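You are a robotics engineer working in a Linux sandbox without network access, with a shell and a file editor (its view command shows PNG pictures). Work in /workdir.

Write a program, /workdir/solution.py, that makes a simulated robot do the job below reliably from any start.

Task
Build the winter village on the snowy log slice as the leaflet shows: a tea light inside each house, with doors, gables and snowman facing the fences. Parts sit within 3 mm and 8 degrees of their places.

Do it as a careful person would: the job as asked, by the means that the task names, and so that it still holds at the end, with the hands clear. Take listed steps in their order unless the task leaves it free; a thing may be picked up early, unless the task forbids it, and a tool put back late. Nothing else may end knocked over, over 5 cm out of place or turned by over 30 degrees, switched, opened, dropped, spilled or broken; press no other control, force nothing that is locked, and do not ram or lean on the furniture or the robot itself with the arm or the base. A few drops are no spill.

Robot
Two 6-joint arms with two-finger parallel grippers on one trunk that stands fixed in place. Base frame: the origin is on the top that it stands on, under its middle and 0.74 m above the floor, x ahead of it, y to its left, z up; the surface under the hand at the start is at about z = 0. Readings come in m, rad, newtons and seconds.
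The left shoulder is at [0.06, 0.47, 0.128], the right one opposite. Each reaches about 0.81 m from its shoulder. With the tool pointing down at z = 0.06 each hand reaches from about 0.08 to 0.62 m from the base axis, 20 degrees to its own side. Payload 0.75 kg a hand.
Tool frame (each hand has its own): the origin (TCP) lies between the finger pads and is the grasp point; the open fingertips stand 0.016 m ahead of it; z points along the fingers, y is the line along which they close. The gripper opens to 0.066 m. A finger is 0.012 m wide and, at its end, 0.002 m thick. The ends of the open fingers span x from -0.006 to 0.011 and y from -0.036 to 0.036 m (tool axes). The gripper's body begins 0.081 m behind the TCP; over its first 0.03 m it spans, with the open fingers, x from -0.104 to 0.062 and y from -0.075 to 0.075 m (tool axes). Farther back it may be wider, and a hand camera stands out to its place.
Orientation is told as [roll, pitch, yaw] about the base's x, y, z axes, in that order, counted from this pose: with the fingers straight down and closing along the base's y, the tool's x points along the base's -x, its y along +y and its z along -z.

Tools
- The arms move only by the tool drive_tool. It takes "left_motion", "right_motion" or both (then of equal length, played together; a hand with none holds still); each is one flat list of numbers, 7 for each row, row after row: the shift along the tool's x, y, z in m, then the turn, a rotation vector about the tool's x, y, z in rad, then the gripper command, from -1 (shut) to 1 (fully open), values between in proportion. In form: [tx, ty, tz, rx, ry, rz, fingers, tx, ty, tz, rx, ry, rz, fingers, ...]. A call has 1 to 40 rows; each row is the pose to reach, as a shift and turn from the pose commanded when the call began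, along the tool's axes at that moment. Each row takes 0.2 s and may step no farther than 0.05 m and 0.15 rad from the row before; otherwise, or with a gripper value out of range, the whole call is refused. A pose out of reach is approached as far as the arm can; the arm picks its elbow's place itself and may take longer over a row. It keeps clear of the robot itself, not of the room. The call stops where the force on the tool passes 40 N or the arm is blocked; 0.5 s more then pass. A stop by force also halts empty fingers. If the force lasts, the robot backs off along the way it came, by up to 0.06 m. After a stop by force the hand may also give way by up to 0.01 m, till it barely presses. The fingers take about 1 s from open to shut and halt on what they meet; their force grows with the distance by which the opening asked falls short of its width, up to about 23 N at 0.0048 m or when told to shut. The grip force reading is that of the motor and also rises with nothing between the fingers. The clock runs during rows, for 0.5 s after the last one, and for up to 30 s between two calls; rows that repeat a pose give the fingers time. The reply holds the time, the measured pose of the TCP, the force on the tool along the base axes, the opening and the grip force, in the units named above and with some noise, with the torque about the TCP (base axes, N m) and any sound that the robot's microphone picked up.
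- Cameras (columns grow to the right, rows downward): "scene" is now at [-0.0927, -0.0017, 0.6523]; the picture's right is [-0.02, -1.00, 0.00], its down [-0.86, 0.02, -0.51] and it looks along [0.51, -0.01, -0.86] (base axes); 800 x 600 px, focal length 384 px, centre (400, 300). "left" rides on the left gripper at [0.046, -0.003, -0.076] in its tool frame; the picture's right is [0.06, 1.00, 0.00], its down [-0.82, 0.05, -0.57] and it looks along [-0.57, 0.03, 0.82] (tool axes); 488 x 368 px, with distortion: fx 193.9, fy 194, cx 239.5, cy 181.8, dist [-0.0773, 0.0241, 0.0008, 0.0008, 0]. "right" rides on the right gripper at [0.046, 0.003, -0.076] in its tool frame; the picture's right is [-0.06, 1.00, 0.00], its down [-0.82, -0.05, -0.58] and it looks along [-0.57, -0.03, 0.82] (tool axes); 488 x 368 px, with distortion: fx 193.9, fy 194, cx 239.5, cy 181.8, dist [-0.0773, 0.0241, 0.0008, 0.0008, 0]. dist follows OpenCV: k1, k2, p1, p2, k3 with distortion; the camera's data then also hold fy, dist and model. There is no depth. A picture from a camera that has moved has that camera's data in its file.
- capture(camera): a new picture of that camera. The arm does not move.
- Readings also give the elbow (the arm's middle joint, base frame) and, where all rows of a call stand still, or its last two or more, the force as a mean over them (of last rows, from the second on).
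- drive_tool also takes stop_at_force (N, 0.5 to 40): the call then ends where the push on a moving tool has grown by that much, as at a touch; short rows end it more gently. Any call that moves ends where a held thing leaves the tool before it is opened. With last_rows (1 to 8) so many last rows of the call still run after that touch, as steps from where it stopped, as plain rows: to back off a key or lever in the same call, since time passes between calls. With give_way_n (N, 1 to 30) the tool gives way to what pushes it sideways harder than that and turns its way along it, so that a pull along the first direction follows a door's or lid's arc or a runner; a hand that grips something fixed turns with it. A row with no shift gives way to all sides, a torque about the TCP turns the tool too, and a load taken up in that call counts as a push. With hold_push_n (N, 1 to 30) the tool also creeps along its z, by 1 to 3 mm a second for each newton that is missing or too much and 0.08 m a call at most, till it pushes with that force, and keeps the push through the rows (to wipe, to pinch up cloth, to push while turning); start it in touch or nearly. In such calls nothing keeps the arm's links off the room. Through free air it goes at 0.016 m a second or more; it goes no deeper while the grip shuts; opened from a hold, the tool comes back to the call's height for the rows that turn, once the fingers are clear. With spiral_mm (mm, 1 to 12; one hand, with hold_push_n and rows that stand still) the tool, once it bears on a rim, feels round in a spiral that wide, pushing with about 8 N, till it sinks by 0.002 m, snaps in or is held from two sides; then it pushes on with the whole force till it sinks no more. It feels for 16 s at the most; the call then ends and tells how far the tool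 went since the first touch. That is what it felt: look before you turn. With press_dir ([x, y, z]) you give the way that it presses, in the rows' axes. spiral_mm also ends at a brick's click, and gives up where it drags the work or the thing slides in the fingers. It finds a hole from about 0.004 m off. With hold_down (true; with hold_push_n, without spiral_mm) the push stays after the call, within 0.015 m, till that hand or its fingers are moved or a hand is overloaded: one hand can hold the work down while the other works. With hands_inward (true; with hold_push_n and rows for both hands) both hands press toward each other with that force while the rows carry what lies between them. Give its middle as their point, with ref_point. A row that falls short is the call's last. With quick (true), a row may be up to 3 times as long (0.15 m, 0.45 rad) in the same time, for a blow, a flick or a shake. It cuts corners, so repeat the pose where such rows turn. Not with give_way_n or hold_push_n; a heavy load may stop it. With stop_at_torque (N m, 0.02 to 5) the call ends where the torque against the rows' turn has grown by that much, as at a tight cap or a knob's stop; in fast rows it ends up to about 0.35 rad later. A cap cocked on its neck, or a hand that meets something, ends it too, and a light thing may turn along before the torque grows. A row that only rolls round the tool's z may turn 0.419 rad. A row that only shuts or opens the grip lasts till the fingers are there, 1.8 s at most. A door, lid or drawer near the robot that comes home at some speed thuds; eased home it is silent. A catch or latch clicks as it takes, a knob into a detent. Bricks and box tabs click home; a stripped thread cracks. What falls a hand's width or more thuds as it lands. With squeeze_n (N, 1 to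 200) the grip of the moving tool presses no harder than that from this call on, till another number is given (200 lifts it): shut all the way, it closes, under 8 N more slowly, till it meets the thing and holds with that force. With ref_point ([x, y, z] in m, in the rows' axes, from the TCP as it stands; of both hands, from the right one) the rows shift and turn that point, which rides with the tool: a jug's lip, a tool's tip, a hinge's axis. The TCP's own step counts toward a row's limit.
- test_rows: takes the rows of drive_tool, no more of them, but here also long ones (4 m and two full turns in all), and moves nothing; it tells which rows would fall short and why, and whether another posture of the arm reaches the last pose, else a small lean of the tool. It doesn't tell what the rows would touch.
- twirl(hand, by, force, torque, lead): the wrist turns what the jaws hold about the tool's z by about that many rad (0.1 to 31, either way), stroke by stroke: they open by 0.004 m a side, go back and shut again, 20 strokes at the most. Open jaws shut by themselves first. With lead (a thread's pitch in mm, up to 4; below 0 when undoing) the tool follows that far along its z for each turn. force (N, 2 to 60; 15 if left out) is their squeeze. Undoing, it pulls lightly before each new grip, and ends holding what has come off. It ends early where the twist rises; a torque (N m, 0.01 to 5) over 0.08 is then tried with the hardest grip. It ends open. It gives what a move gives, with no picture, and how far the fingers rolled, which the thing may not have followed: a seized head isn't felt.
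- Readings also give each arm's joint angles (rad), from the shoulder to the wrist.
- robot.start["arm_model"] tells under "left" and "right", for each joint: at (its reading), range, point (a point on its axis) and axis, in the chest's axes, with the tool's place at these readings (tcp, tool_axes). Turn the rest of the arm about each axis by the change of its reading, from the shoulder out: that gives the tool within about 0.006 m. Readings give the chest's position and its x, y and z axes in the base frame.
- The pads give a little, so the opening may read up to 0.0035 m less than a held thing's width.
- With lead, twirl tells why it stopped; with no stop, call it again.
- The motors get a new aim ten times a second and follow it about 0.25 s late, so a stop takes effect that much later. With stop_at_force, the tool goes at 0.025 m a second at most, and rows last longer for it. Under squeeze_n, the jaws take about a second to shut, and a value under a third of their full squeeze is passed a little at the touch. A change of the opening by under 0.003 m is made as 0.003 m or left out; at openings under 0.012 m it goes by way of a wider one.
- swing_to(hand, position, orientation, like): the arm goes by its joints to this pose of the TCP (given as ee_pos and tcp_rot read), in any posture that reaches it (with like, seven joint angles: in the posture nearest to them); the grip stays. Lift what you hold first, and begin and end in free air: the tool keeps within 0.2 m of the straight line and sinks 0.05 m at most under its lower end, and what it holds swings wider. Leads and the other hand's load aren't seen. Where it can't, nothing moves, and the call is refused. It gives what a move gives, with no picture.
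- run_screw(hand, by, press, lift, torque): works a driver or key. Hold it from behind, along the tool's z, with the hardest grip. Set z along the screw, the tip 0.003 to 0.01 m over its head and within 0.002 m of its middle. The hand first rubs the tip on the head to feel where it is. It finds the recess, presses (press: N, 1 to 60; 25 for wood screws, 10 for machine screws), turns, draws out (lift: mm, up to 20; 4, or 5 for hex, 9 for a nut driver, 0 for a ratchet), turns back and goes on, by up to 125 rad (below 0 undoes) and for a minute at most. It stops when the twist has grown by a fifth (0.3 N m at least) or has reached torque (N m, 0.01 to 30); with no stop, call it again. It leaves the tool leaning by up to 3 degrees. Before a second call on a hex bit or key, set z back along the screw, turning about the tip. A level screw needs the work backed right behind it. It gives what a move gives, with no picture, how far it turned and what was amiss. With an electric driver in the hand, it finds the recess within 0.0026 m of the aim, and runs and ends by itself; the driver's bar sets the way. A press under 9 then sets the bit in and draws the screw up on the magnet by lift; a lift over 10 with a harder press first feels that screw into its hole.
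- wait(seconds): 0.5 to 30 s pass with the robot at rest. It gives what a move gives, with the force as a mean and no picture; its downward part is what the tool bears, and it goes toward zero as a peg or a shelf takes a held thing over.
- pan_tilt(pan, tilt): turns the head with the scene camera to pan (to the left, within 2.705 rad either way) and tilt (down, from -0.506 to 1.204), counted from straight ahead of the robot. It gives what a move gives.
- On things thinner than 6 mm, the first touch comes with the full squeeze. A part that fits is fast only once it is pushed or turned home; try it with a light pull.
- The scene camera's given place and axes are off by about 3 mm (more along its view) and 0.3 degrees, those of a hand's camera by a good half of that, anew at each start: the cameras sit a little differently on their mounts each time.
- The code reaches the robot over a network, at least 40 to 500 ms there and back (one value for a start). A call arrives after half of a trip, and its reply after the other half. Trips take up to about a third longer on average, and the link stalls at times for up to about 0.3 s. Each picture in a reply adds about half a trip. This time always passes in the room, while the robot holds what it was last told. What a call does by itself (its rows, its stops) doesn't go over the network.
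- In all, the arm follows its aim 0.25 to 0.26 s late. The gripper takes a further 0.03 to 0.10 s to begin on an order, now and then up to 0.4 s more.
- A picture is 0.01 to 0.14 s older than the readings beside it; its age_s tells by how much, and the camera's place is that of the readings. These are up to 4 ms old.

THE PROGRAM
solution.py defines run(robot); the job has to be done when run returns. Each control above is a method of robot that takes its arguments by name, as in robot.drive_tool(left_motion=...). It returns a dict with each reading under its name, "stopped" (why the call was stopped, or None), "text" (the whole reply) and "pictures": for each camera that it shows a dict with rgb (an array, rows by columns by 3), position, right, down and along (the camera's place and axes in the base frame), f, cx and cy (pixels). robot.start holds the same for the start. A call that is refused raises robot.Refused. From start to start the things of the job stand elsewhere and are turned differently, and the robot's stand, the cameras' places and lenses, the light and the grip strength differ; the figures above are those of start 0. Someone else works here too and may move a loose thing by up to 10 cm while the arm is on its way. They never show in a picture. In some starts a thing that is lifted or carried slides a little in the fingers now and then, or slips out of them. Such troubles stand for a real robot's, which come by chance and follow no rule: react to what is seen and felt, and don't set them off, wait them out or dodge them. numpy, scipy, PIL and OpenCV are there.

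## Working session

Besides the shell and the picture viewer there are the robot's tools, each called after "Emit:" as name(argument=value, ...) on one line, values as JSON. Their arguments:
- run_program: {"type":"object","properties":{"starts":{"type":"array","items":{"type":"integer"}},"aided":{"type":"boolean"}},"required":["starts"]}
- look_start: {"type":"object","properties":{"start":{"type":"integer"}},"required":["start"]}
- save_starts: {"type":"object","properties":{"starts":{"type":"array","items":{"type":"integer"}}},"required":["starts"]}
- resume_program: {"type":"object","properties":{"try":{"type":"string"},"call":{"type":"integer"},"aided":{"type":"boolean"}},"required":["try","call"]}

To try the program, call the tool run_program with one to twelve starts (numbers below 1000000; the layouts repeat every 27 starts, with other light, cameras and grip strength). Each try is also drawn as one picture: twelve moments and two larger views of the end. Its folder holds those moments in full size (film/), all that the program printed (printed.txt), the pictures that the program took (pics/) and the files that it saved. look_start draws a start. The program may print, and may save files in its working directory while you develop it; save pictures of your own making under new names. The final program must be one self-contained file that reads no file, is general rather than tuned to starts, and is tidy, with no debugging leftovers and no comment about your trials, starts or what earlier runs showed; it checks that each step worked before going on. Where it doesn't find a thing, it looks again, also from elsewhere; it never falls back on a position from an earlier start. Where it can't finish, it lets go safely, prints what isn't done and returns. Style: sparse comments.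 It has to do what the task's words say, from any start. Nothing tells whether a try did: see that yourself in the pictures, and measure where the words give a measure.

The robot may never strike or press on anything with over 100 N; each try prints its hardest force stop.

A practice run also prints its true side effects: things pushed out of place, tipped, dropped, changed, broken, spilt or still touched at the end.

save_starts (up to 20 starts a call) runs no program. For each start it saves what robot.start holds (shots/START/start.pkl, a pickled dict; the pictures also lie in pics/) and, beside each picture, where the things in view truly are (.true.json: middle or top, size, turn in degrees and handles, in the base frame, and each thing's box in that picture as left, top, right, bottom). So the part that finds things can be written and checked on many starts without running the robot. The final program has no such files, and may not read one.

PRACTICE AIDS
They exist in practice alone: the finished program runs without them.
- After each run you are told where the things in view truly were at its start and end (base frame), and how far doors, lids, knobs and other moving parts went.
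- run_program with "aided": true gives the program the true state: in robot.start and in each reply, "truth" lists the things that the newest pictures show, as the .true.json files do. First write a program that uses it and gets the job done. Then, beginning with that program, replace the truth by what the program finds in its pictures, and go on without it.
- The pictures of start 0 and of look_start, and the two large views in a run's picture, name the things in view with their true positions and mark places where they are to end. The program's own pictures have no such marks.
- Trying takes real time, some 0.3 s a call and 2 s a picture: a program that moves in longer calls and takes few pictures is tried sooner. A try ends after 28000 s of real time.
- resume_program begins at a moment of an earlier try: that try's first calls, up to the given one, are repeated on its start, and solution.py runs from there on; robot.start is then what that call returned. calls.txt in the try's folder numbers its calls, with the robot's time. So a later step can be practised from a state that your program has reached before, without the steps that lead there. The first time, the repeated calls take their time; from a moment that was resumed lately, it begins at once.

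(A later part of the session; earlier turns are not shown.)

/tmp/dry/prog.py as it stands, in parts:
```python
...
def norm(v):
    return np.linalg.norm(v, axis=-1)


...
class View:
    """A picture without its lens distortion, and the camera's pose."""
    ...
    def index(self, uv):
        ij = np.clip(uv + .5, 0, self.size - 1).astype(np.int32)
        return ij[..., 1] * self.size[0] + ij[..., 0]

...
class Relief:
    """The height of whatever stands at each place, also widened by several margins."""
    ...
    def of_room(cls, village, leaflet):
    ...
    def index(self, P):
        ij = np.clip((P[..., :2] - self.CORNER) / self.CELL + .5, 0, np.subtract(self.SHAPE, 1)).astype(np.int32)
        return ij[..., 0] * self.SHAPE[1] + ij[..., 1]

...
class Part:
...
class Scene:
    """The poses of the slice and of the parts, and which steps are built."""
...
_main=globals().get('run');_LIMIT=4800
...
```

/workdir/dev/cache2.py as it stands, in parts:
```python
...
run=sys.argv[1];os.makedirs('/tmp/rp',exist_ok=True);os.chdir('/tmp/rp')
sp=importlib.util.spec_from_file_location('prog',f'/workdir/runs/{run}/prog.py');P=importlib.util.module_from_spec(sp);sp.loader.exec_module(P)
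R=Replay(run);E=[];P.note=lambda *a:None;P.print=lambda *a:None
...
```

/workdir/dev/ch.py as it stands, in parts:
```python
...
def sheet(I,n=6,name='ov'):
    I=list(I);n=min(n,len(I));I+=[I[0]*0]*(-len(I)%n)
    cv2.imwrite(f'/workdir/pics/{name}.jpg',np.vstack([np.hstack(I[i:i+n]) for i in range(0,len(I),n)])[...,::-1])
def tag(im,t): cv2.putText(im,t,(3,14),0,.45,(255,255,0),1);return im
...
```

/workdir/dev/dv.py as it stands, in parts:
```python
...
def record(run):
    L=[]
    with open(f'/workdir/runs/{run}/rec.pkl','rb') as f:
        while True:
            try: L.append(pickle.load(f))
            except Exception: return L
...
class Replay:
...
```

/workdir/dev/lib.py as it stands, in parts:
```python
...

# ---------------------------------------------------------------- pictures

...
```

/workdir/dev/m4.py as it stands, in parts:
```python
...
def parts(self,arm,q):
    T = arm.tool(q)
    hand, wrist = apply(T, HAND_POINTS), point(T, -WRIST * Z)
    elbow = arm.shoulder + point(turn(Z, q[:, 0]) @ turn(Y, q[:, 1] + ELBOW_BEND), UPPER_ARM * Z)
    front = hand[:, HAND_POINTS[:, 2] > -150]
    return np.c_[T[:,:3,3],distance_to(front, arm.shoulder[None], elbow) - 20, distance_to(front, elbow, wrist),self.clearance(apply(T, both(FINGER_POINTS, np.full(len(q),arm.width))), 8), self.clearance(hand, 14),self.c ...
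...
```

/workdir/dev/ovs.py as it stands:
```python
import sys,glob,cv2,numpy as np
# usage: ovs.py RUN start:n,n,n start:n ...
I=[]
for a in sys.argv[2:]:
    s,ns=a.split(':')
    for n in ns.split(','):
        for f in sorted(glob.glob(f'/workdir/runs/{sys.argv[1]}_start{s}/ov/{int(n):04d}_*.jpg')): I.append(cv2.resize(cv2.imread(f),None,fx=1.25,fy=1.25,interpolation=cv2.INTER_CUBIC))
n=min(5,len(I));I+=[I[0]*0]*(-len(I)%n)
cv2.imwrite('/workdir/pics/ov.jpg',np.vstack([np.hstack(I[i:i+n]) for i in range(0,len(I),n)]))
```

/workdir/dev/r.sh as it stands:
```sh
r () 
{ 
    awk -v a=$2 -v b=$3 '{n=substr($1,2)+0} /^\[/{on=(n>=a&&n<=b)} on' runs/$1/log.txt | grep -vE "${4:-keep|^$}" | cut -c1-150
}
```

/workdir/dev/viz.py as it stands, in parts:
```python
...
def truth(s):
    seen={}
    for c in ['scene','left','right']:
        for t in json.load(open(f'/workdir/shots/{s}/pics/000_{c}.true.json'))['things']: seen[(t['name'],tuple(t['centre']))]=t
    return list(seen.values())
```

```bash
cd /workdir; for d in runs/023*; do echo $d; grep -B1 -E "Setback" $d/log.txt | grep -v "^--" | cut -c1-150; done; source dev/r.sh; r 023_start103 0 900 "keep|settle|lower|village|SEATED|orient|look|hold|grip|cal" | sed -n 1,140p | grep -vE "tea light|house"
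```

```text
runs/023_start101
runs/023_start102
runs/023_start103
[191] PLAN 5 blue house 3.50 True left 48.30 62.30 <330.8 368.8 82.4 yaw -3.1 tilt 29.0> <346.7 -90.3 81.7 yaw -89.8 tilt 28.8>
Setback: stopped in row 9 (left hand): the held thing left the tool; the commanded pose is now the measured one
[467] village [329.4 0.9 43.3 0.4 -0.1 -0.1] 0.34
Setback: the log slice is no longer where it was
[526] village [329.5 0.6 43.4 0.0 0.2 -0.2] 0.75
Setback: stopped in row 4 (left hand): the held thing left the tool; the commanded pose is now the measured one
[600] settle [-3.2 1.2 -9.2 1.4 1.3 -0.5] [0.0 13.7 0.0 -20.0 0.0 18.3] [-0.2 21.8 5.9 -5.6 -0.7 6.0]
Setback: the hand has met something
[696] SEATED red house [-0.3 0.1 -0.3 0.1 0.2 0.5] 0.76 [-0.2 0.0 -0.2 -0.0 0.1 0.4] 0.77
Setback: no way to bring the red roof to its place
[753] clutter 272
Setback: the red roof is not to be seen
[785] clutter 196
Setback: no way to bring the red roof to its place
[818] clutter 200
Setback: no way to bring the red roof to its place
runs/023_start104
runs/023_start105
[566] PLAN 15 snowman 2.51 True right 25.80 39.80 <168.8 -184.1 70.7 yaw 21.6 tilt 7.1> <309.3 22.1 66.6 yaw 14.9 tilt 7.2>
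Setback: stopped in row 6 (right hand): the held thing left the tool; the commanded pose is now the measured one
[679] PLAN 16 fence 2.15 True right 56.30 66.00 <209.9 -346.5 69.8 yaw 0.5 tilt 14.6> <257.2 47.8 64.4 yaw 0.3 tilt 15.3>
Setback: stopped in row 10 (right hand): the held thing left the tool; the commanded pose is now the measured one
[720] width 0.00 55.30
Setback: the fence is not in the fingers as it was
runs/023_start106
[253] look white roof [-0.5 -3.9 -0.0 -0.0 -0.0 2.4] 0.08 0.08 125.95
Setback: the white roof is no longer where it was
runs/023_start107
[212] look red roof [-3.2 4.8 -0.1 0.0 0.0 0.0] 0.07 0.07 120.72
Setback: the red roof is no longer where it was
[555] PLAN 15 snowman 2.10 True right 26.00 40.00 <128.2 -231.1 58.9 yaw -17.0 tilt 14.9> <308.4 21.9 67.9 yaw 0.5 tilt 15.3>
Setback: stopped in row 10 (right hand): the held thing left the tool; the commanded pose is now the measured one
runs/023_start122
[38] found white roof <388.2 -264.4 12.1 yaw -63.4 tilt 0.0>
[38] found blue roof <289.0 -369.6 12.1 yaw -27.9 tilt 0.0>
[38] found tower <425.2 195.2 11.9 yaw -89.8 tilt 0.0>
[38] found red roof <489.7 -351.8 9.7 yaw 94.0 tilt 26.7>
[38] found spire <430.3 -185.3 12.0 yaw 109.8 tilt 0.0>
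[38] found green fir <309.7 205.3 12.0 yaw 173.5 tilt 0.0>
[38] found green fir <276.3 394.8 12.0 yaw -162.0 tilt 0.0>
[38] found teal fir <282.7 -291.1 12.0 yaw 66.9 tilt 0.0>
[38] found fence <209.8 -255.6 12.0 yaw -179.5 tilt 0.0>
[38] found fence <209.8 -345.4 12.0 yaw -0.3 tilt 0.0>
[38] found lamp <320.0 -205.6 12.0 yaw -67.4 tilt 0.0>
[38] found snowman <155.6 -286.9 17.0 yaw 23.4 tilt 98.9>
[38] clutter 331
Setback: stopped in row 9 (left hand): the held thing left the tool; the commanded pose is now the measured one
[230] clutter 276
[242] SLID
[288] PLAN 6 red roof 4.64 True right 66.00 65.00 <498.8 -350.6 34.1 yaw 3.7 tilt 3.2> <348.4 86.6 101.0 yaw 90.2 tilt 30.2>
[297] PLAN 6 red roof 3.31 True right 51.40 65.40 <498.2 -349.2 57.9 yaw 4.1 tilt 1.1> <348.8 86.5 102.5 yaw 90.2 tilt 31.2>
[310] PECK red roof 0 [0.2 -0.3 0.0 -0.0 0.2 -0.2] [348.1 88.0] 6.20 [0.5 0.2 -0.4 -1.7 -0.3 -0.0]
[314] PLAN 7 white roof 4.53 True right 66.00 65.00 <388.4 -263.9 39.6 yaw 26.6 tilt 15.2> <388.8 12.4 101.7 yaw 90.0 tilt 14.9>
[323] PLAN 7 white roof 2.75 True right 51.20 65.20 <385.8 -262.3 62.8 yaw 27.4 tilt 14.9> <389.2 11.9 102.1 yaw 90.5 tilt 14.4>
[336] PECK white roof 0 [0.4 0.0 -0.0 -0.1 0.2 -0.0] [388.5 12.9] 6.20 [0.1 0.4 1.1 0.4 0.1 -0.1]
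[340] PLAN 8 blue roof 2.99 True right 66.00 65.00 <290.4 -366.5 39.2 yaw 62.4 tilt 0.4> <345.9 -91.5 101.7 yaw 90.0 tilt 0.3>
[350] PLAN 8 blue roof 1.49 True right 51.40 65.40 <289.7 -367.4 62.5 yaw 62.0 tilt 0.6> <346.4 -91.4 100.5 yaw 89.8 tilt 0.6>
[366] PECK blue roof 0 [-0.2 -0.3 0.0 0.0 0.3 0.1] [346.7 -93.1] 6.20 [0.6 1.3 1.5 2.4 -0.8 0.6]
[370] PLAN 9 tower 4.23 True left 48.00 40.00 <425.6 197.9 87.7 yaw -90.3 tilt 29.7> <396.4 -40.1 108.7 yaw -90.1 tilt 30.0>
[383] PLAN 9 tower 2.74 True left 27.00 41.00 <425.1 197.9 110.4 yaw -89.8 tilt 29.4> <396.4 -41.5 107.2 yaw -90.1 tilt 28.1>
[385] SLID
[386] PLAN 9 tower 3.17 True left 26.20 40.20 <398.2 -42.3 141.6 yaw -89.8 tilt 27.7> <397.1 -43.7 129.9 yaw -89.9 tilt 29.4>
[399] PECK tower 0 [0.0 -0.1 -0.0 -1.2 -0.7 -0.1] [395.7 -44.9] 10 [2.0 -3.8 8.5 2.0 -0.1 -0.5]
[408] SLID
[408] PECK tower 1 [-0.1 0.3 0.0 -0.4 -0.2 0.1] [396.0 -42.5] 10 [0.9 -3.9 10.0 -1.0 -0.1 1.2]
[421] PECK tower 2 [1.0 -1.5 -0.3 -0.7 -0.7 -0.1] [396.3 -42.5] 10 [-0.9 0.9 -1.9 2.3 1.0 -0.5]
[425] PLAN 10 spire 5.39 True right 51.00 43.00 <431.9 -184.6 32.0 yaw 19.8 tilt 7.5> <397.3 -40.0 134.2 yaw 88.8 tilt 7.3>
[437] PLAN 10 spire 2.31 True right 29.60 43.60 <429.9 -185.5 56.1 yaw 19.8 tilt 7.4> <397.9 -39.6 134.4 yaw 88.6 tilt 8.6>
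[447] PECK spire 0 [-0.2 -0.5 -0.0 0.2 -0.4 -0.2] [396.4 -42.1] 7.50 [-1.5 0.4 0.5 -0.5 -0.6 0.5]
[451] PLAN 11 green fir 5.46 True left 57.00 44.00 <312.7 208.4 50.2 yaw -126.7 tilt 37.5> <408.2 69.1 71.3 yaw -135.5 tilt 37.3>
[463] PLAN 11 green fir 4.26 True left 36.30 45.30 <312.8 207.0 74.5 yaw -126.8 tilt 37.9> <407.4 68.5 70.1 yaw -135.5 tilt 37.2>
Setback: the log slice is no longer where it was
[505] clutter 276
[524] clutter 228
Setback: stopped in row 4 (left hand): the held thing left the tool; the commanded pose is now the measured one
[565] found green fir <346.4 77.8 65.4 yaw 1.4 tilt 103.2>
[565] clutter 276
[584] clutter 283
Setback: the hand has met something
[635] found red roof <373.1 -34.8 42.0 yaw -88.6 tilt 0.0>
[635] clutter 225
[675] SLID
[690] SLID
Setback: no way to bring the red roof to its place
[734] found green fir <338.4 58.5 64.8 yaw 31.1 tilt 102.5>
[734] clutter 263
[753] clutter 272
Setback: the red roof is not to be seen
[785] found red roof <376.2 -47.7 42.0 yaw 69.7 tilt 0.0>
[785] clutter 196
Setback: no way to bring the red roof to its place
[818] found red roof <380.2 -44.8 29.2 yaw 91.8 tilt 12.0>
[818] clutter 200
Setback: no way to bring the red roof to its place
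Not done: the red roof (red).
Not done: the green fir (back).
Not done: the green fir (left).
Not done: the teal fir (right).
Not done: the lamp (lamp).
Not done: the snowman (snowman).
Not done: the fence (left slot).
Not done: the fence (right slot).
```

View /workdir/runs/023_start103/film.png

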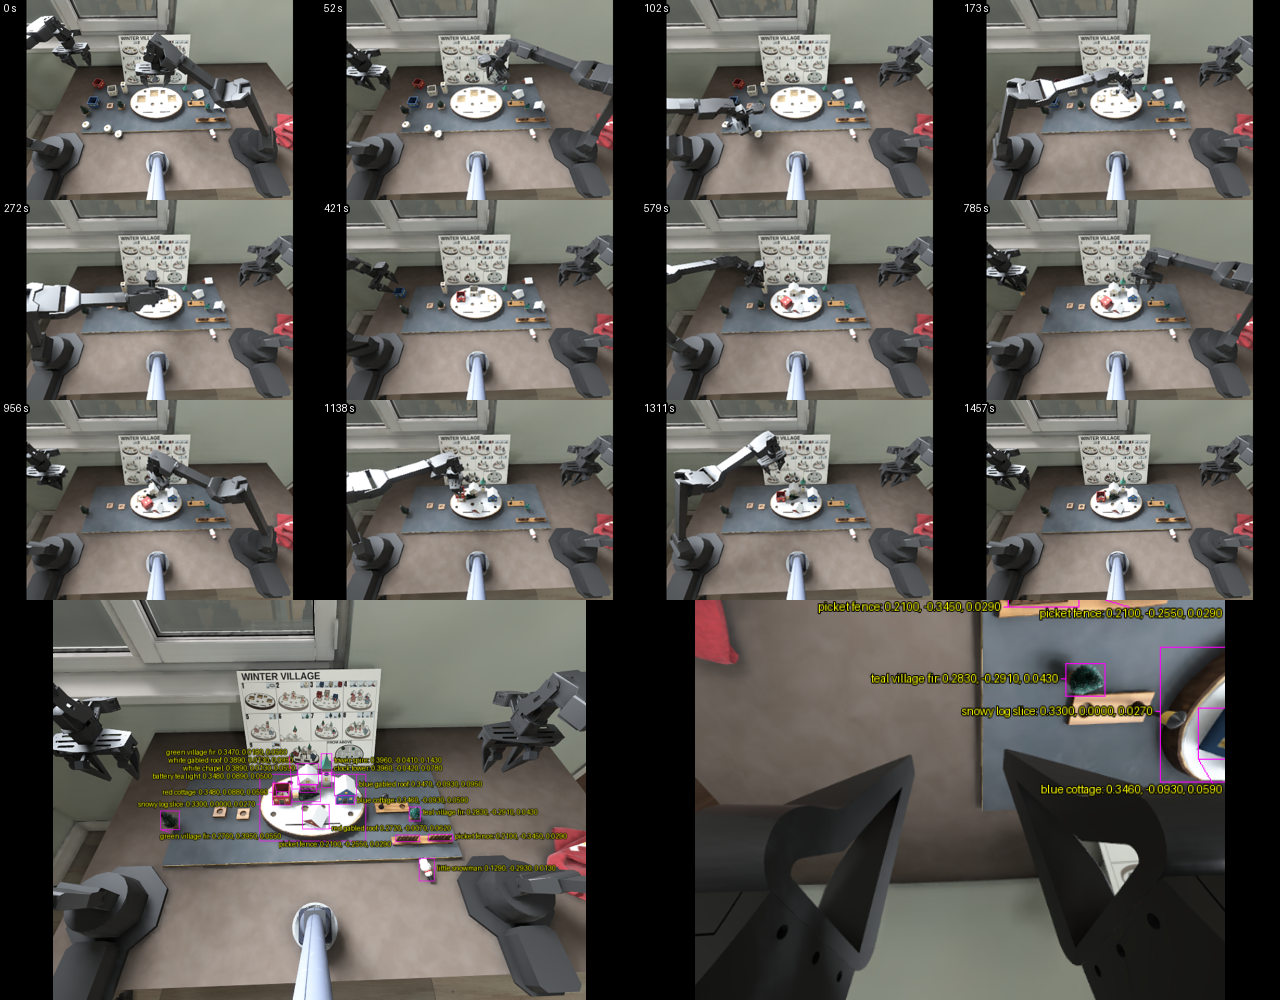

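```bash
cd /workdir && source dev/r.sh; r 023_start103 463 700 "keep|settle|SEATED (tea|white|blue|spire)" | cut -c1-140; python dev/ovs.py 023 103:314,463,465,467,526,584,586,588,590,592,594,596 && echo ok
```

```text
[463] hold green fir [-0.2 0.1 -0.4 0.0 -0.3 0.0] 0.61 [0.1 0.1 -1.1 -0.5 -1.7 -0.4] 0.63 new
[463] PLAN 11 green fir 4.26 True left 36.30 45.30 <312.8 207.0 74.5 yaw -126.8 tilt 37.9> <407.4 68.5 70.1 yaw -135.5 tilt 37.2>
[465] hold green fir [-0.3 0.1 -0.7 -0.2 -0.2 0.3] 0.63 [-0.1 0.1 -1.3 -1.0 -0.6 -0.9] 0.65 same
[465] village [329.2 1.2 43.0 0.2 0.1 -0.1] 0.42
[467] hold green fir [-0.1 0.1 -1.0 -0.2 -0.8 0.1] 0.64 [0.1 0.1 -1.6 -1.1 -1.3 -1.0] 0.63 same
[467] village [329.4 0.9 43.3 0.4 -0.1 -0.1] 0.34
Setback: the log slice is no longer where it was
[471] find village 0.53 <328.8 -0.8 42.0 yaw -0.2 tilt 0.0>
[505] find village 0.49 <328.7 -0.4 42.6 yaw -0.2 tilt 0.1>
[505] found red house <320.3 71.4 66.2 yaw 44.4 tilt 90.3>
[505] clutter 276
[524] find village 0.61 <328.7 -0.0 42.3 yaw -0.1 tilt 0.0>
[524] clutter 228
[524] PLAN 3 red house 2.22 True left 36.30 50.30 <452.5 99.3 168.3 yaw 39.9 tilt 8.2> <350.0 90.2 72.9 yaw -120.0 tilt 36.8>
[526] hold green fir [-0.2 0.1 -0.8 0.2 -0.2 -0.2] 0.62 [-0.3 0.1 -1.5 0.4 1.5 -0.0] 0.61 new
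[526] village [329.5 0.6 43.4 0.0 0.2 -0.2] 0.75
Setback: stopped in row 4 (left hand): the held thing left the tool; the commanded pose is now the measured one
[531] find village 0.67 <328.4 -0.3 42.0 yaw -0.3 tilt 0.0>
[565] find village 0.63 <328.6 -0.0 42.1 yaw -0.1 tilt 0.0>
[565] found green fir <346.4 77.8 65.4 yaw 1.4 tilt 103.2>
[565] clutter 276
[584] find village 0.63 <328.6 -0.0 42.1 yaw -0.1 tilt 0.0>
[584] clutter 283
[584] orient red house -893.40 <317.1 66.4 66.0 yaw 37.4 tilt 90.2> 0
[586] look red house [0.4 -0.2 -0.1 -1.2 0.1 0.1] 0.61 0.61 159.51
[586] orient red house 0.00 <317.5 66.2 65.6 yaw 38.4 tilt 89.4> 0
[588] look red house [0.1 0.4 -0.1 0.6 0.0 -0.5] 0.59 0.59 158.62
[588] orient red house 0.00 <317.7 66.5 65.7 yaw 37.4 tilt 89.7> 0
[590] look red house [-0.3 -0.4 -0.4 -0.3 0.3 0.4] 0.57 0.57 153.84
[590] orient red house 0.00 <317.3 66.3 65.1 yaw 37.9 tilt 89.4> 0
[592] look red house [0.2 -0.1 0.3 0.2 -0.1 -0.3] 0.58 0.58 156.82
[592] orient red house 0.00 <317.5 66.1 65.5 yaw 37.5 tilt 89.6> 0
[594] look red house [-0.0 0.1 0.2 -0.0 0.1 -0.1] 0.58 0.58 153.71
[594] orient red house 0.00 <317.5 66.2 65.7 yaw 37.4 tilt 89.5> 0
[594] PLAN 3 red house 11.18 False left 66.00 62.00 <282.5 39.2 70.1 yaw -142.5 tilt 52.0> <419.3 476.0 44.2 yaw 80.0 tilt 37.5>
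[596] look red house [1.0 1.2 -0.6 0.6 -0.5 0.7] 0.78 0.78 223.34
[598] look red house [0.2 -0.3 0.1 -0.1 -0.1 -0.0] 0.74 0.74 280.11
Setback: the hand has met something
[605] find village 0.69 <328.3 -0.2 42.0 yaw -0.2 tilt 0.0>
[635] find village 0.64 <328.5 0.2 42.1 yaw -0.1 tilt 0.0>
[635] found red roof <373.1 -34.8 42.0 yaw -88.6 tilt 0.0>
[635] clutter 225
[635] PLAN 3 red house 11.28 False left 66.00 62.00 <286.0 42.3 75.5 yaw 37.9 tilt 45.4> <421.7 470.6 39.3 yaw -80.0 tilt 45.0>
[637] look red house [0.9 -0.1 -0.2 -0.6 0.6 -0.1] 0.70 0.70 317.67
[639] look red house [0.2 0.6 0.0 -0.0 -0.1 0.1] 0.73 0.73 361.74
[642] grip red house [0.1 -0.4 0.0 0.5 -0.5 -0.0] 47.30 48
[644] hold red house [-0.2 0.1 0.3 0.6 -0.1 0.2] 0.76 [-0.4 0.0 0.7 0.6 0.4 0.2] 0.73 new
[644] PLAN 3 red house 8.93 False left 48.30 62.30 <287.3 45.0 97.9 yaw 38.0 tilt 44.4> <421.5 470.4 39.5 yaw -80.0 tilt 45.6>
[646] hold red house [-0.2 0.0 0.1 0.5 -0.2 0.2] 0.82 [-0.3 -0.0 0.2 0.4 -0.2 0.2] 0.83 new
[648] lower 2 2.00 -2.91 9.30 True [418.8 481.1]
[654] look red house [-0.1 0.2 1.5 -0.0 0.0 0.1] 0.81 0.81 230.63
[654] orient red house 0.00 <418.9 481.0 2.0 yaw -80.2 tilt 1.1> 0
[656] look red house [0.4 -0.5 0.9 -0.0 -0.0 -0.4] 0.79 0.79 246.61
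[656] orient red house -712.91 <419.4 480.5 2.9 yaw -80.6 tilt 1.1> 1
[656] PLAN 3 red house 3.09 True left 66.00 62.00 <422.4 480.2 47.4 yaw 9.4 tilt 1.1> <348.6 91.2 80.6 yaw 89.9 tilt 0.0>
[658] look red house [-0.2 -0.4 0.7 -0.0 -0.0 0.2] 0.81 0.81 257.85
[660] look red house [-0.1 0.2 0.1 -0.1 -0.0 -0.1] 0.79 0.79 332.13
[663] grip red house [-0.6 -0.2 -0.7 0.0 -0.5 0.0] 47.30 48
[665] hold red house [-0.4 0.1 -0.1 1.1 -0.4 0.2] 0.77 [-0.4 0.1 -0.1 1.2 -0.4 0.2] 0.76 new
[665] PLAN 3 red house 1.88 True left 48.30 62.30 <420.7 479.3 71.3 yaw 9.2 tilt 1.2> <348.9 90.3 79.8 yaw 90.1 tilt 1.5>
[667] hold red house [-0.5 0.1 -0.1 1.1 -0.4 0.1] 0.80 [-0.5 0.1 -0.1 1.1 -0.4 0.1] 0.80 same
[667] village [329.3 0.3 42.8 0.0 -0.0 0.0] 0.73
[675] hold red house [1.2 0.0 -0.4 -0.0 2.8 0.2] 0.33 [-0.2 0.1 -8.0 0.2 8.5 0.4] 0.54 new
[675] SLID
[675] village [329.6 0.5 43.0 0.0 -0.1 0.1] 0.56
[676] PLAN 3 red house 1.90 True left 48.30 62.30 <349.7 90.2 91.5 yaw 89.9 tilt 1.2> <349.5 90.3 73.3 yaw 90.5 tilt 8.0>
[678] hold red house [-0.6 0.1 -0.7 0.2 2.6 -0.1] 0.82 [-0.6 0.1 -0.7 0.2 2.6 -0.1] 0.83 same
[678] village [329.2 0.3 43.0 -0.0 -0.0 0.1] 0.73
[681] hold red house [-0.6 0.1 -0.7 0.1 2.5 -0.0] 0.80 [-0.6 0.1 -0.8 0.1 2.7 -0.0] 0.79 same
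[681] village [329.5 0.7 43.1 -0.1 -0.2 0.1] 0.65
[686] lower 1 3.52 2.33 3.10 False [349.6 88.4]
[687] lower 1 6.53 5.63 2.40 False [349.4 88.6]
[688] lower 1 9.55 5.94 7.20 True [349.3 88.6]
[690] hold red house [-1.0 0.1 0.3 0.4 -0.8 0.0] 0.63 [-0.6 0.1 -0.8 0.6 3.2 -0.1] 0.78 same
[690] SLID
[690] village [329.4 0.2 43.4 -0.4 -0.1 0.1] 0.61
[690] PECK red house 0 [-0.2 0.7 0.1 -0.4 -0.3 -0.1] [349.0 88.5] 6 [0.2 0.1 -0.0 0.4 0.1 0.0]
[694] village [329.3 0.6 42.8 -0.2 0.1 0.1] 0.59
[694] orient red house 0.00 <349.4 88.3 36.8 yaw 0.2 tilt 0.1> 0
[696] look red house [0.2 1.1 -0.5 -0.0 0.0 0.4] 0.77 0.77 224.62
[696] orient red house -1717.88 <349.6 89.4 36.4 yaw 0.6 tilt 0.1> 1
[696] SEATED red house [-0.3 0.1 -0.3 0.1 0.2 0.5] 0.76 [-0.2 0.0 -0.2 -0.0 0.1 0.4] 0.77
Setback: no way to bring the red roof to its place
[700] find village 0.69 <328.2 -0.3 42.0 yaw -0.1 tilt 0.0>
ok
```

View /workdir/pics/ov.jpg

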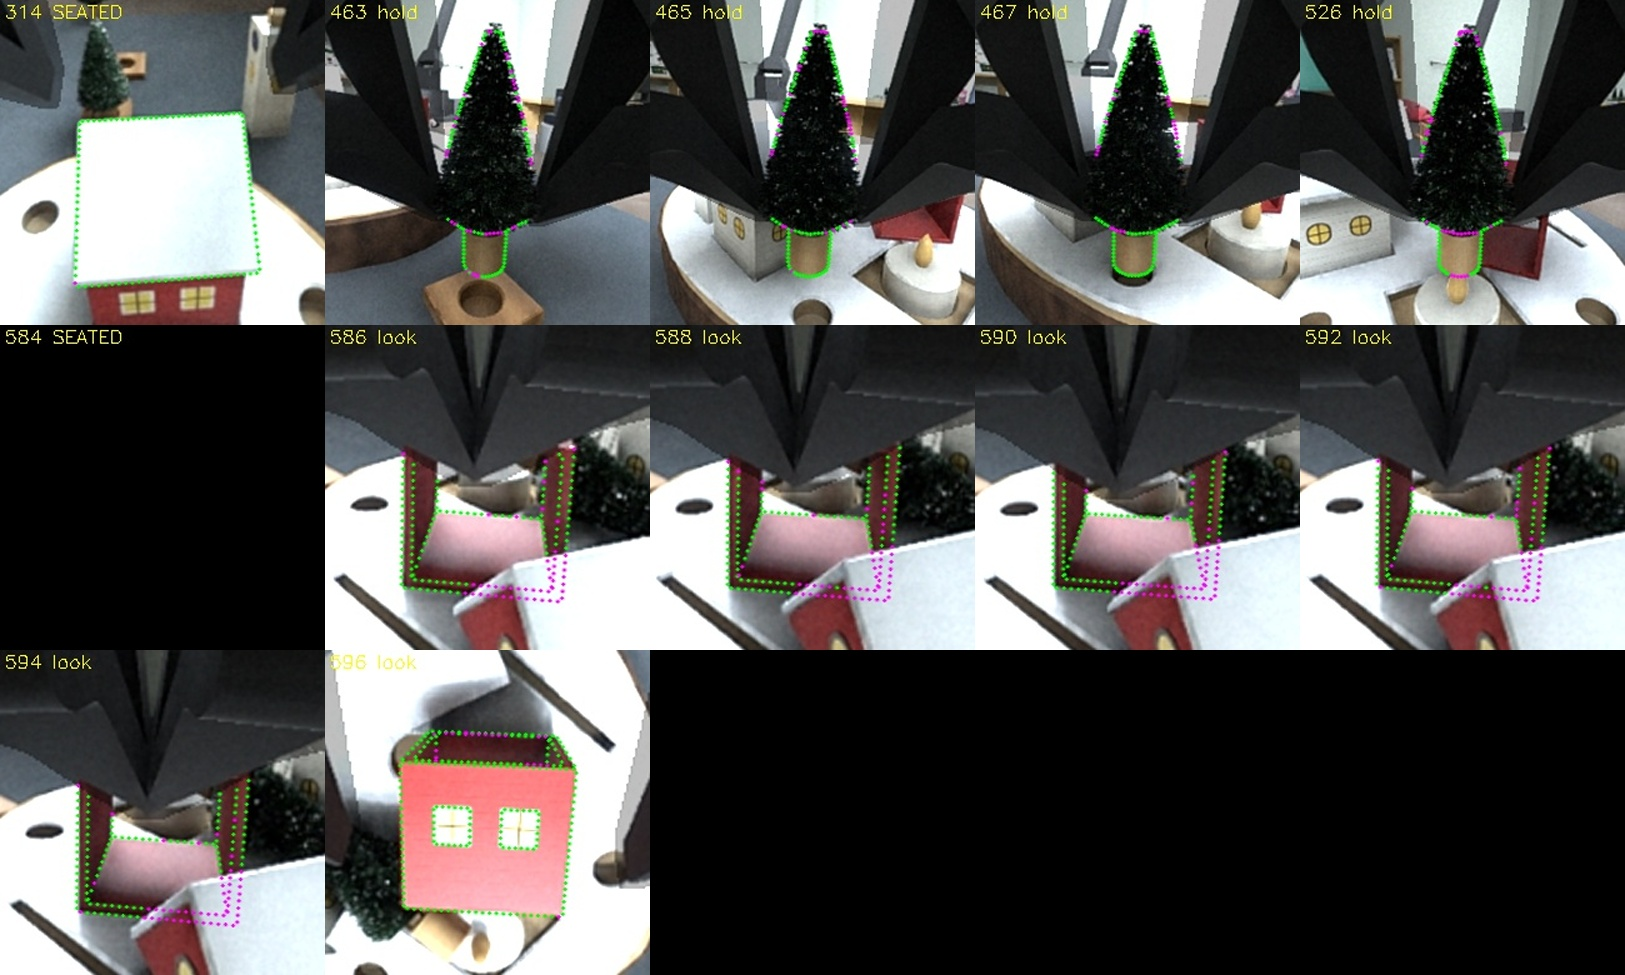

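```bash
cd /workdir && source dev/r.sh; r 023_start103 310 390 "keep|settle|lower" | grep -E "village|PLAN"; cat > /tmp/q.py <<'EOF'
from ch import *
L=record('023_start103')
for i in range(310,388):
    n,k,r,dt=L[i];t=r['text']
    if 'ound' in t or 'thud' in t or 'heard' in t or n=='drive_tool' and len(list(k.values())[0])>60: print(i,n,list(k)[0],len(list(k.values())[0])//7,r['time_s'],(np.array(r['left_ee_pos'])*1e3).round(),(np.array(r['right_ee_pos'])*1e3).round(),[l for l in t.split('\n') if 'ound' in l or 'thud' in l])
EOF
dev/py /tmp/q.py; ls runs/023_start103 runs/023_start103/film
```

```text
[310] village [327.8 0.5 42.3 0.3 0.1 -0.5] 0.68
[314] village [328.3 0.0 42.1 -0.2 0.1 0.0] 0.86
[314] PLAN 7 white roof 4.53 True right 66.00 65.00 <388.4 -263.9 39.6 yaw 26.6 tilt 15.2> <388.8 12.4 101.7 yaw 90.0 tilt 14.9>
[323] PLAN 7 white roof 2.75 True right 51.20 65.20 <385.8 -262.3 62.8 yaw 27.4 tilt 14.9> <389.2 11.9 102.1 yaw 90.5 tilt 14.4>
[325] village [328.0 -0.2 42.2 -0.2 0.1 0.0] 0.76
[330] village [328.1 -0.2 42.2 -0.3 0.2 -0.1] 0.74
[336] village [328.1 0.2 42.5 -0.5 0.3 -0.1] 0.71
[340] village [328.3 -0.3 42.6 -0.2 0.1 -0.2] 0.76
[340] PLAN 8 blue roof 2.99 True right 66.00 65.00 <290.4 -366.5 39.2 yaw 62.4 tilt 0.4> <345.9 -91.5 101.7 yaw 90.0 tilt 0.3>
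[350] PLAN 8 blue roof 1.49 True right 51.40 65.40 <289.7 -367.4 62.5 yaw 62.0 tilt 0.6> <346.4 -91.4 100.5 yaw 89.8 tilt 0.6>
[352] village [328.2 -0.2 42.0 -0.1 0.1 -0.1] 0.74
[356] village [328.0 0.2 42.1 -0.0 0.1 -0.1] 0.73
[366] village [328.8 0.8 41.9 -0.2 0.3 -0.2] 0.51
[370] village [328.3 -0.7 42.3 -0.0 0.1 -0.1] 0.46
[370] PLAN 9 tower 4.23 True left 48.00 40.00 <425.6 197.9 87.7 yaw -90.3 tilt 29.7> <396.4 -40.1 108.7 yaw -90.1 tilt 30.0>
[383] PLAN 9 tower 2.74 True left 27.00 41.00 <425.1 197.9 110.4 yaw -89.8 tilt 29.4> <396.4 -41.5 107.2 yaw -90.1 tilt 28.1>
[385] village [329.6 0.2 42.6 0.6 0.1 -1.2] 0.68
[386] PLAN 9 tower 3.17 True left 26.20 40.20 <398.2 -42.3 141.6 yaw -89.8 tilt 27.7> <397.1 -43.7 129.9 yaw -89.9 tilt 29.4>
[388] village [330.2 1.5 42.9 0.5 0.3 -1.3] 0.75
314 drive_tool right_motion 15 500.4 [306. 438. 213.] [ 389. -265.   84.] []
323 drive_tool right_motion 16 511.6 [306. 438. 213.] [390.   9. 145.] []
340 drive_tool right_motion 17 530.1 [306. 438. 213.] [ 289. -366.   82.] []
350 drive_tool right_motion 14 542.0 [306. 438. 213.] [346. -92. 132.] []
361 drive_tool right_motion 12 552.9 [306. 438. 213.] [347. -92. 101.] []
362 drive_tool right_motion 12 555.9 [306. 438. 213.] [347. -92. 100.] []
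370 drive_tool right_motion 15 566.5 [306. 438. 213.] [ 298. -428.  215.] []
371 drive_tool left_motion 18 571.1 [422. 198. 121.] [ 298. -428.  215.] []
383 drive_tool left_motion 14 584.2 [397. -43. 129.] [ 298. -428.  215.] []
runs/023_start103:
calls.txt
film
film.png
log.txt
ov
pics
printed.txt
prog.py
rec.pkl
solution.py

runs/023_start103/film:
00_0s.png
01_52s.png
02_102s.png
03_173s.png
04_272s.png
05_421s.png
06_579s.png
07_785s.png
08_956s.png
09_1138s.png
10_1311s.png
11_1457s.png
```

```bash
cd /workdir && source dev/r.sh; r 023_start103 350 370 "keep"; cat > /tmp/q.py <<'EOF'
from ch import *
L=record('023_start103');I=[]
for i in range(335,386):
    n,k,r,dt=L[i]
    if n=='capture' and i in (339,351,355,365,369,384): I.append(tag(np.ascontiguousarray(list(r['pictures'].values())[0]['rgb'][::-1,::-1]),str(i)))
    if 356<=i<=364: print(i,r['right_wrist_force'],r['text'][:100].replace('\n','|'),r['text'][-60:].replace('\n','|'))
sheet(I,3)
EOF
dev/py /tmp/q.py
```

```text
[350] hold blue roof [-0.2 0.6 -0.5 -0.2 0.2 -0.2] 0.88 [-0.2 0.6 -0.6 -0.3 0.4 -0.3] 0.88 new
[350] PLAN 8 blue roof 1.49 True right 51.40 65.40 <289.7 -367.4 62.5 yaw 62.0 tilt 0.6> <346.4 -91.4 100.5 yaw 89.8 tilt 0.6>
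[352] hold blue roof [-0.2 0.5 -0.8 -0.1 0.5 -0.2] 0.74 [-0.2 0.2 0.7 3.8 11.3 0.8] 0.62 same
[352] village [328.2 -0.2 42.0 -0.1 0.1 -0.1] 0.74
[353] settle [-0.5 2.7 -0.4 0.1 -0.2 -0.1] [4.3 0.0 0.0 0.0 -7.5 6.3] [-0.6 20.4 1.3 1.6 -3.5 0.0]
[354] settle [-0.4 1.8 -0.1 -0.1 -0.2 0.4] [5.4 0.0 0.0 -5.1 -4.3 0.0] [4.0 18.7 0.3 -1.0 -6.3 1.8]
[355] settle [0.3 0.4 0.1 -0.0 0.2 -0.0] [0.0 0.0 0.0 0.0 0.0 0.0] [1.8 18.4 0.3 -1.9 -5.3 1.1]
[356] hold blue roof [-0.2 0.4 -0.5 0.1 0.1 -0.0] 0.68 [-0.2 0.2 0.5 -0.6 -2.2 -0.1] 0.68 same
[356] village [328.0 0.2 42.1 -0.0 0.1 -0.1] 0.73
[356] settle [0.4 1.0 -0.1 0.1 0.1 0.1] [0.0 0.0 0.0 0.0 -4.6 0.0] [1.8 18.4 0.3 -1.9 -5.3 1.1]
[357] settle [-0.8 -0.7 0.1 -0.1 0.6 0.1] [0.0 0.0 0.0 0.0 4.5 0.0] [-0.2 18.7 -0.2 2.3 -1.5 -1.8]
[358] settle [-0.2 -0.3 0.0 0.0 0.3 0.1] [0.0 0.0 0.0 0.0 0.0 0.0] [-0.0 17.4 2.4 0.9 3.6 -1.4]
[359] lower 2 3.38 1.93 0.20 False [345.7 -94.3]
[360] lower 1 6.25 3.03 3.20 False [345.8 -94.5]
[361] lower 2 9.13 3.43 8.00 True [346.0 -94.4]
[362] lower 11 9.13 4.43 6.60 True [347.0 -92.3]
[363] lower 11 9.13 5.62 3.20 False [347.3 -91.8]
[364] lower 2 12.00 5.72 7.50 True [347.3 -91.8]
[366] hold blue roof [0.5 0.3 -1.6 0.3 -2.1 -0.3] 0.69 [0.6 0.3 -1.9 0.4 -2.4 -0.3] 0.70 same
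[366] village [328.8 0.8 41.9 -0.2 0.3 -0.2] 0.51
[366] PECK blue roof 0 [-0.2 -0.3 0.0 0.0 0.3 0.1] [346.7 -93.1] 6.20 [0.6 1.3 1.5 2.4 -0.8 0.6]
[370] village [328.3 -0.7 42.3 -0.0 0.1 -0.1] 0.46
[370] SEATED blue roof [0.3 1.4 1.7 2.1 -1.0 0.3] 0.67 [0.4 1.5 0.3 0.8 -0.2 0.6] 0.61
[370] PLAN 9 tower 4.23 True left 48.00 40.00 <425.6 197.9 87.7 yaw -90.3 tilt 29.7> <396.4 -40.1 108.7 yaw -90.1 tilt 30.0>
356 [1.2, 0.4, 0.5] time_s: 545.9|left_ee_pos: [0.3058, 0.4376, 0.2134]|left_tcp_rot: [0.096, 0.026, -0.012]|left_wrist_  1.0, 0.0], [0.0, 0.0, 1.0]]|head pan, tilt: [-0.037, 0.967]
357 [-0.5, -1.0, 0.2] time_s: 546.7|left_ee_pos: [0.3058, 0.4376, 0.2134]|left_tcp_rot: [0.096, 0.026, -0.012]|left_wrist_  1.0, 0.0], [0.0, 0.0, 1.0]]|head pan, tilt: [-0.037, 0.967]
358 [-1.1, -0.6, 0.2] time_s: 547.9|left_ee_pos: [0.3058, 0.4376, 0.2134]|left_tcp_rot: [0.096, 0.026, -0.012]|left_wrist_  1.0, 0.0], [0.0, 0.0, 1.0]]|head pan, tilt: [-0.037, 0.967]
359 [-2.4, -3.6, 3.2] time_s: 548.8|left_ee_pos: [0.3058, 0.4376, 0.2134]|left_tcp_rot: [0.096, 0.026, -0.012]|left_wrist_ , 0.0], [-0.0001, 0.0, 1.0]]|head pan, tilt: [-0.037, 0.967]
360 [-4.4, -4.7, 8.0] time_s: 550.0|left_ee_pos: [0.3058, 0.4376, 0.2134]|left_tcp_rot: [0.096, 0.026, -0.012]|left_wrist_ , 0.0], [-0.0001, 0.0, 1.0]]|head pan, tilt: [-0.037, 0.967]
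361 [-0.6, -1.5, 6.6] time_s: 552.9|left_ee_pos: [0.3058, 0.4376, 0.2134]|left_tcp_rot: [0.096, 0.026, -0.012]|left_wrist_ , 0.0], [-0.0001, 0.0, 1.0]]|head pan, tilt: [-0.037, 0.967]
362 [-0.4, -0.9, 3.2] time_s: 555.9|left_ee_pos: [0.3058, 0.4376, 0.2134]|left_tcp_rot: [0.096, 0.026, -0.012]|left_wrist_  1.0, 0.0], [0.0, 0.0, 1.0]]|head pan, tilt: [-0.037, 0.967]
363 [-1.4, -2.9, 7.5] time_s: 557.0|left_ee_pos: [0.3058, 0.4376, 0.2134]|left_tcp_rot: [0.096, 0.026, -0.012]|left_wrist_ , 0.0], [-0.0001, 0.0, 1.0]]|head pan, tilt: [-0.037, 0.967]
364 [0.4, -0.1, 5.0] time_s: 557.8|left_ee_pos: [0.3058, 0.4376, 0.2134]|left_tcp_rot: [0.096, 0.026, -0.012]|left_wrist_ , 0.0], [-0.0001, 0.0, 1.0]]|head pan, tilt: [-0.037, 0.967]
```

View /workdir/pics/ov.jpg

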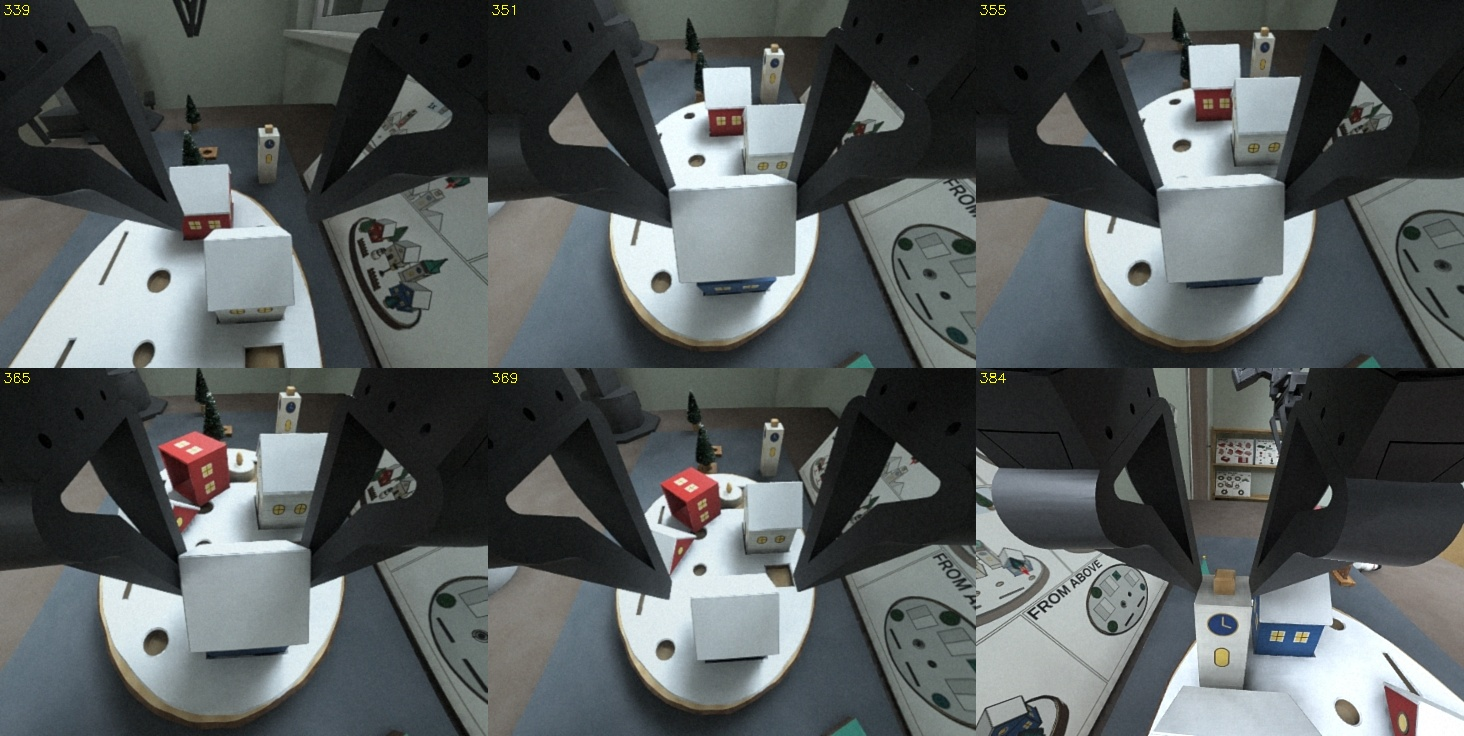

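```bash
cd /workdir && cat > /tmp/q.py <<'EOF'
from ch import *
for s in range(27):
    for t in truth(s):
        if 'slice' in t['name'] and norm(np.array(t['centre'][:2])-[.33,0])>.0006: print(s,t)
EOF
dev/py /tmp/q.py; cat > dev/cache3.py <<'EOF'
# replays a run and stores the views and the scene before every update
import sys,os,pickle,importlib.util,numpy as np
from dv import Replay,Done
run=sys.argv[1];os.makedirs('/tmp/rp',exist_ok=True);os.chdir('/tmp/rp');os.makedirs('/workdir/cache/up',exist_ok=True)
sp=importlib.util.spec_from_file_location('prog',f'/workdir/runs/{run}/prog.py');P=importlib.util.module_from_spec(sp);sp.loader.exec_module(P)
R=Replay(run);P.note=lambda *a:None;P.print=lambda *a:None
up,cl=P.Scene.update,P.View.classify
def classify(v,t): v.tint_=t;cl(v,t)
def update(s,V):
    if R.i>60:
        d=dict(views=[dict(rgb=v.rgb,f=v.f,cx=v.mid[0],cy=v.mid[1],T=v.T,free=v.free,tint=v.tint_) for v in V],village=s.village,leaflet=s.leaflet,parts=[(p.kind,p.T,p.in_hand) for p in s.parts],built={i:s.parts.index(p) for i,p in s.built.items()})
        pickle.dump(d,open(f'/workdir/cache/up/{run.replace("_start",".")}.{R.i}.pkl','wb'));print(R.i,len(V),end='; ')
    up(s,V)
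P.Scene.update,P.View.classify=update,classify
try: P._main(R)
except Done as e: print(e)
EOF
cat >> dev/ch.py <<'EOF'
def loadup(name):
    d=pickle.load(open(f'/workdir/cache/up/{name}.pkl','rb'));V=[]
    for p in d['views']:
        v=View(p,p['T']);v.free=p['free'];v.classify(p['tint']);V.append(v)
    s=Scene();s.village,s.leaflet=d['village'],d['leaflet'];s.ground=Relief.of_room(s.village,s.leaflet)
    for k,T,h in d['parts']: s.parts.append(Part(k,T));s.parts[-1].in_hand=h;s.parts[-1].oriented=True
    s.built={i:s.parts[j] for i,j in d['built'].items()}
    return s,V
EOF
(dev/py cache3.py 023_start103 & dev/py cache3.py 023_start105; wait); ls cache/up
```

```text
1 {'name': 'snowy log slice', 'centre': [0.329, 0.002, 0.027], 'size': [0.31, 0.22, 0.03], 'yaw': -90.0, 'tilt': 0, 'foot_top_z': [0.012, 0.042]}
26 {'name': 'snowy log slice', 'centre': [0.329, -0.009, 0.027], 'size': [0.31, 0.22, 0.03], 'yaw': -90.0, 'tilt': 0, 'foot_top_z': [0.012, 0.042], 'box': [166, -9, 426, 158]}
605 17; 718 17; 754 15; 851 17; 230 17; 505 17; 524 26; 565 17; 584 26; 635 15; 734 17; 753 26; 785 14; 818 15; 023.103.230.pkl
023.103.505.pkl
023.103.524.pkl
023.103.565.pkl
023.103.584.pkl
023.103.635.pkl
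023.103.734.pkl
023.103.753.pkl
023.103.785.pkl
023.103.818.pkl
023.105.605.pkl
023.105.718.pkl
023.105.754.pkl
023.105.851.pkl
```

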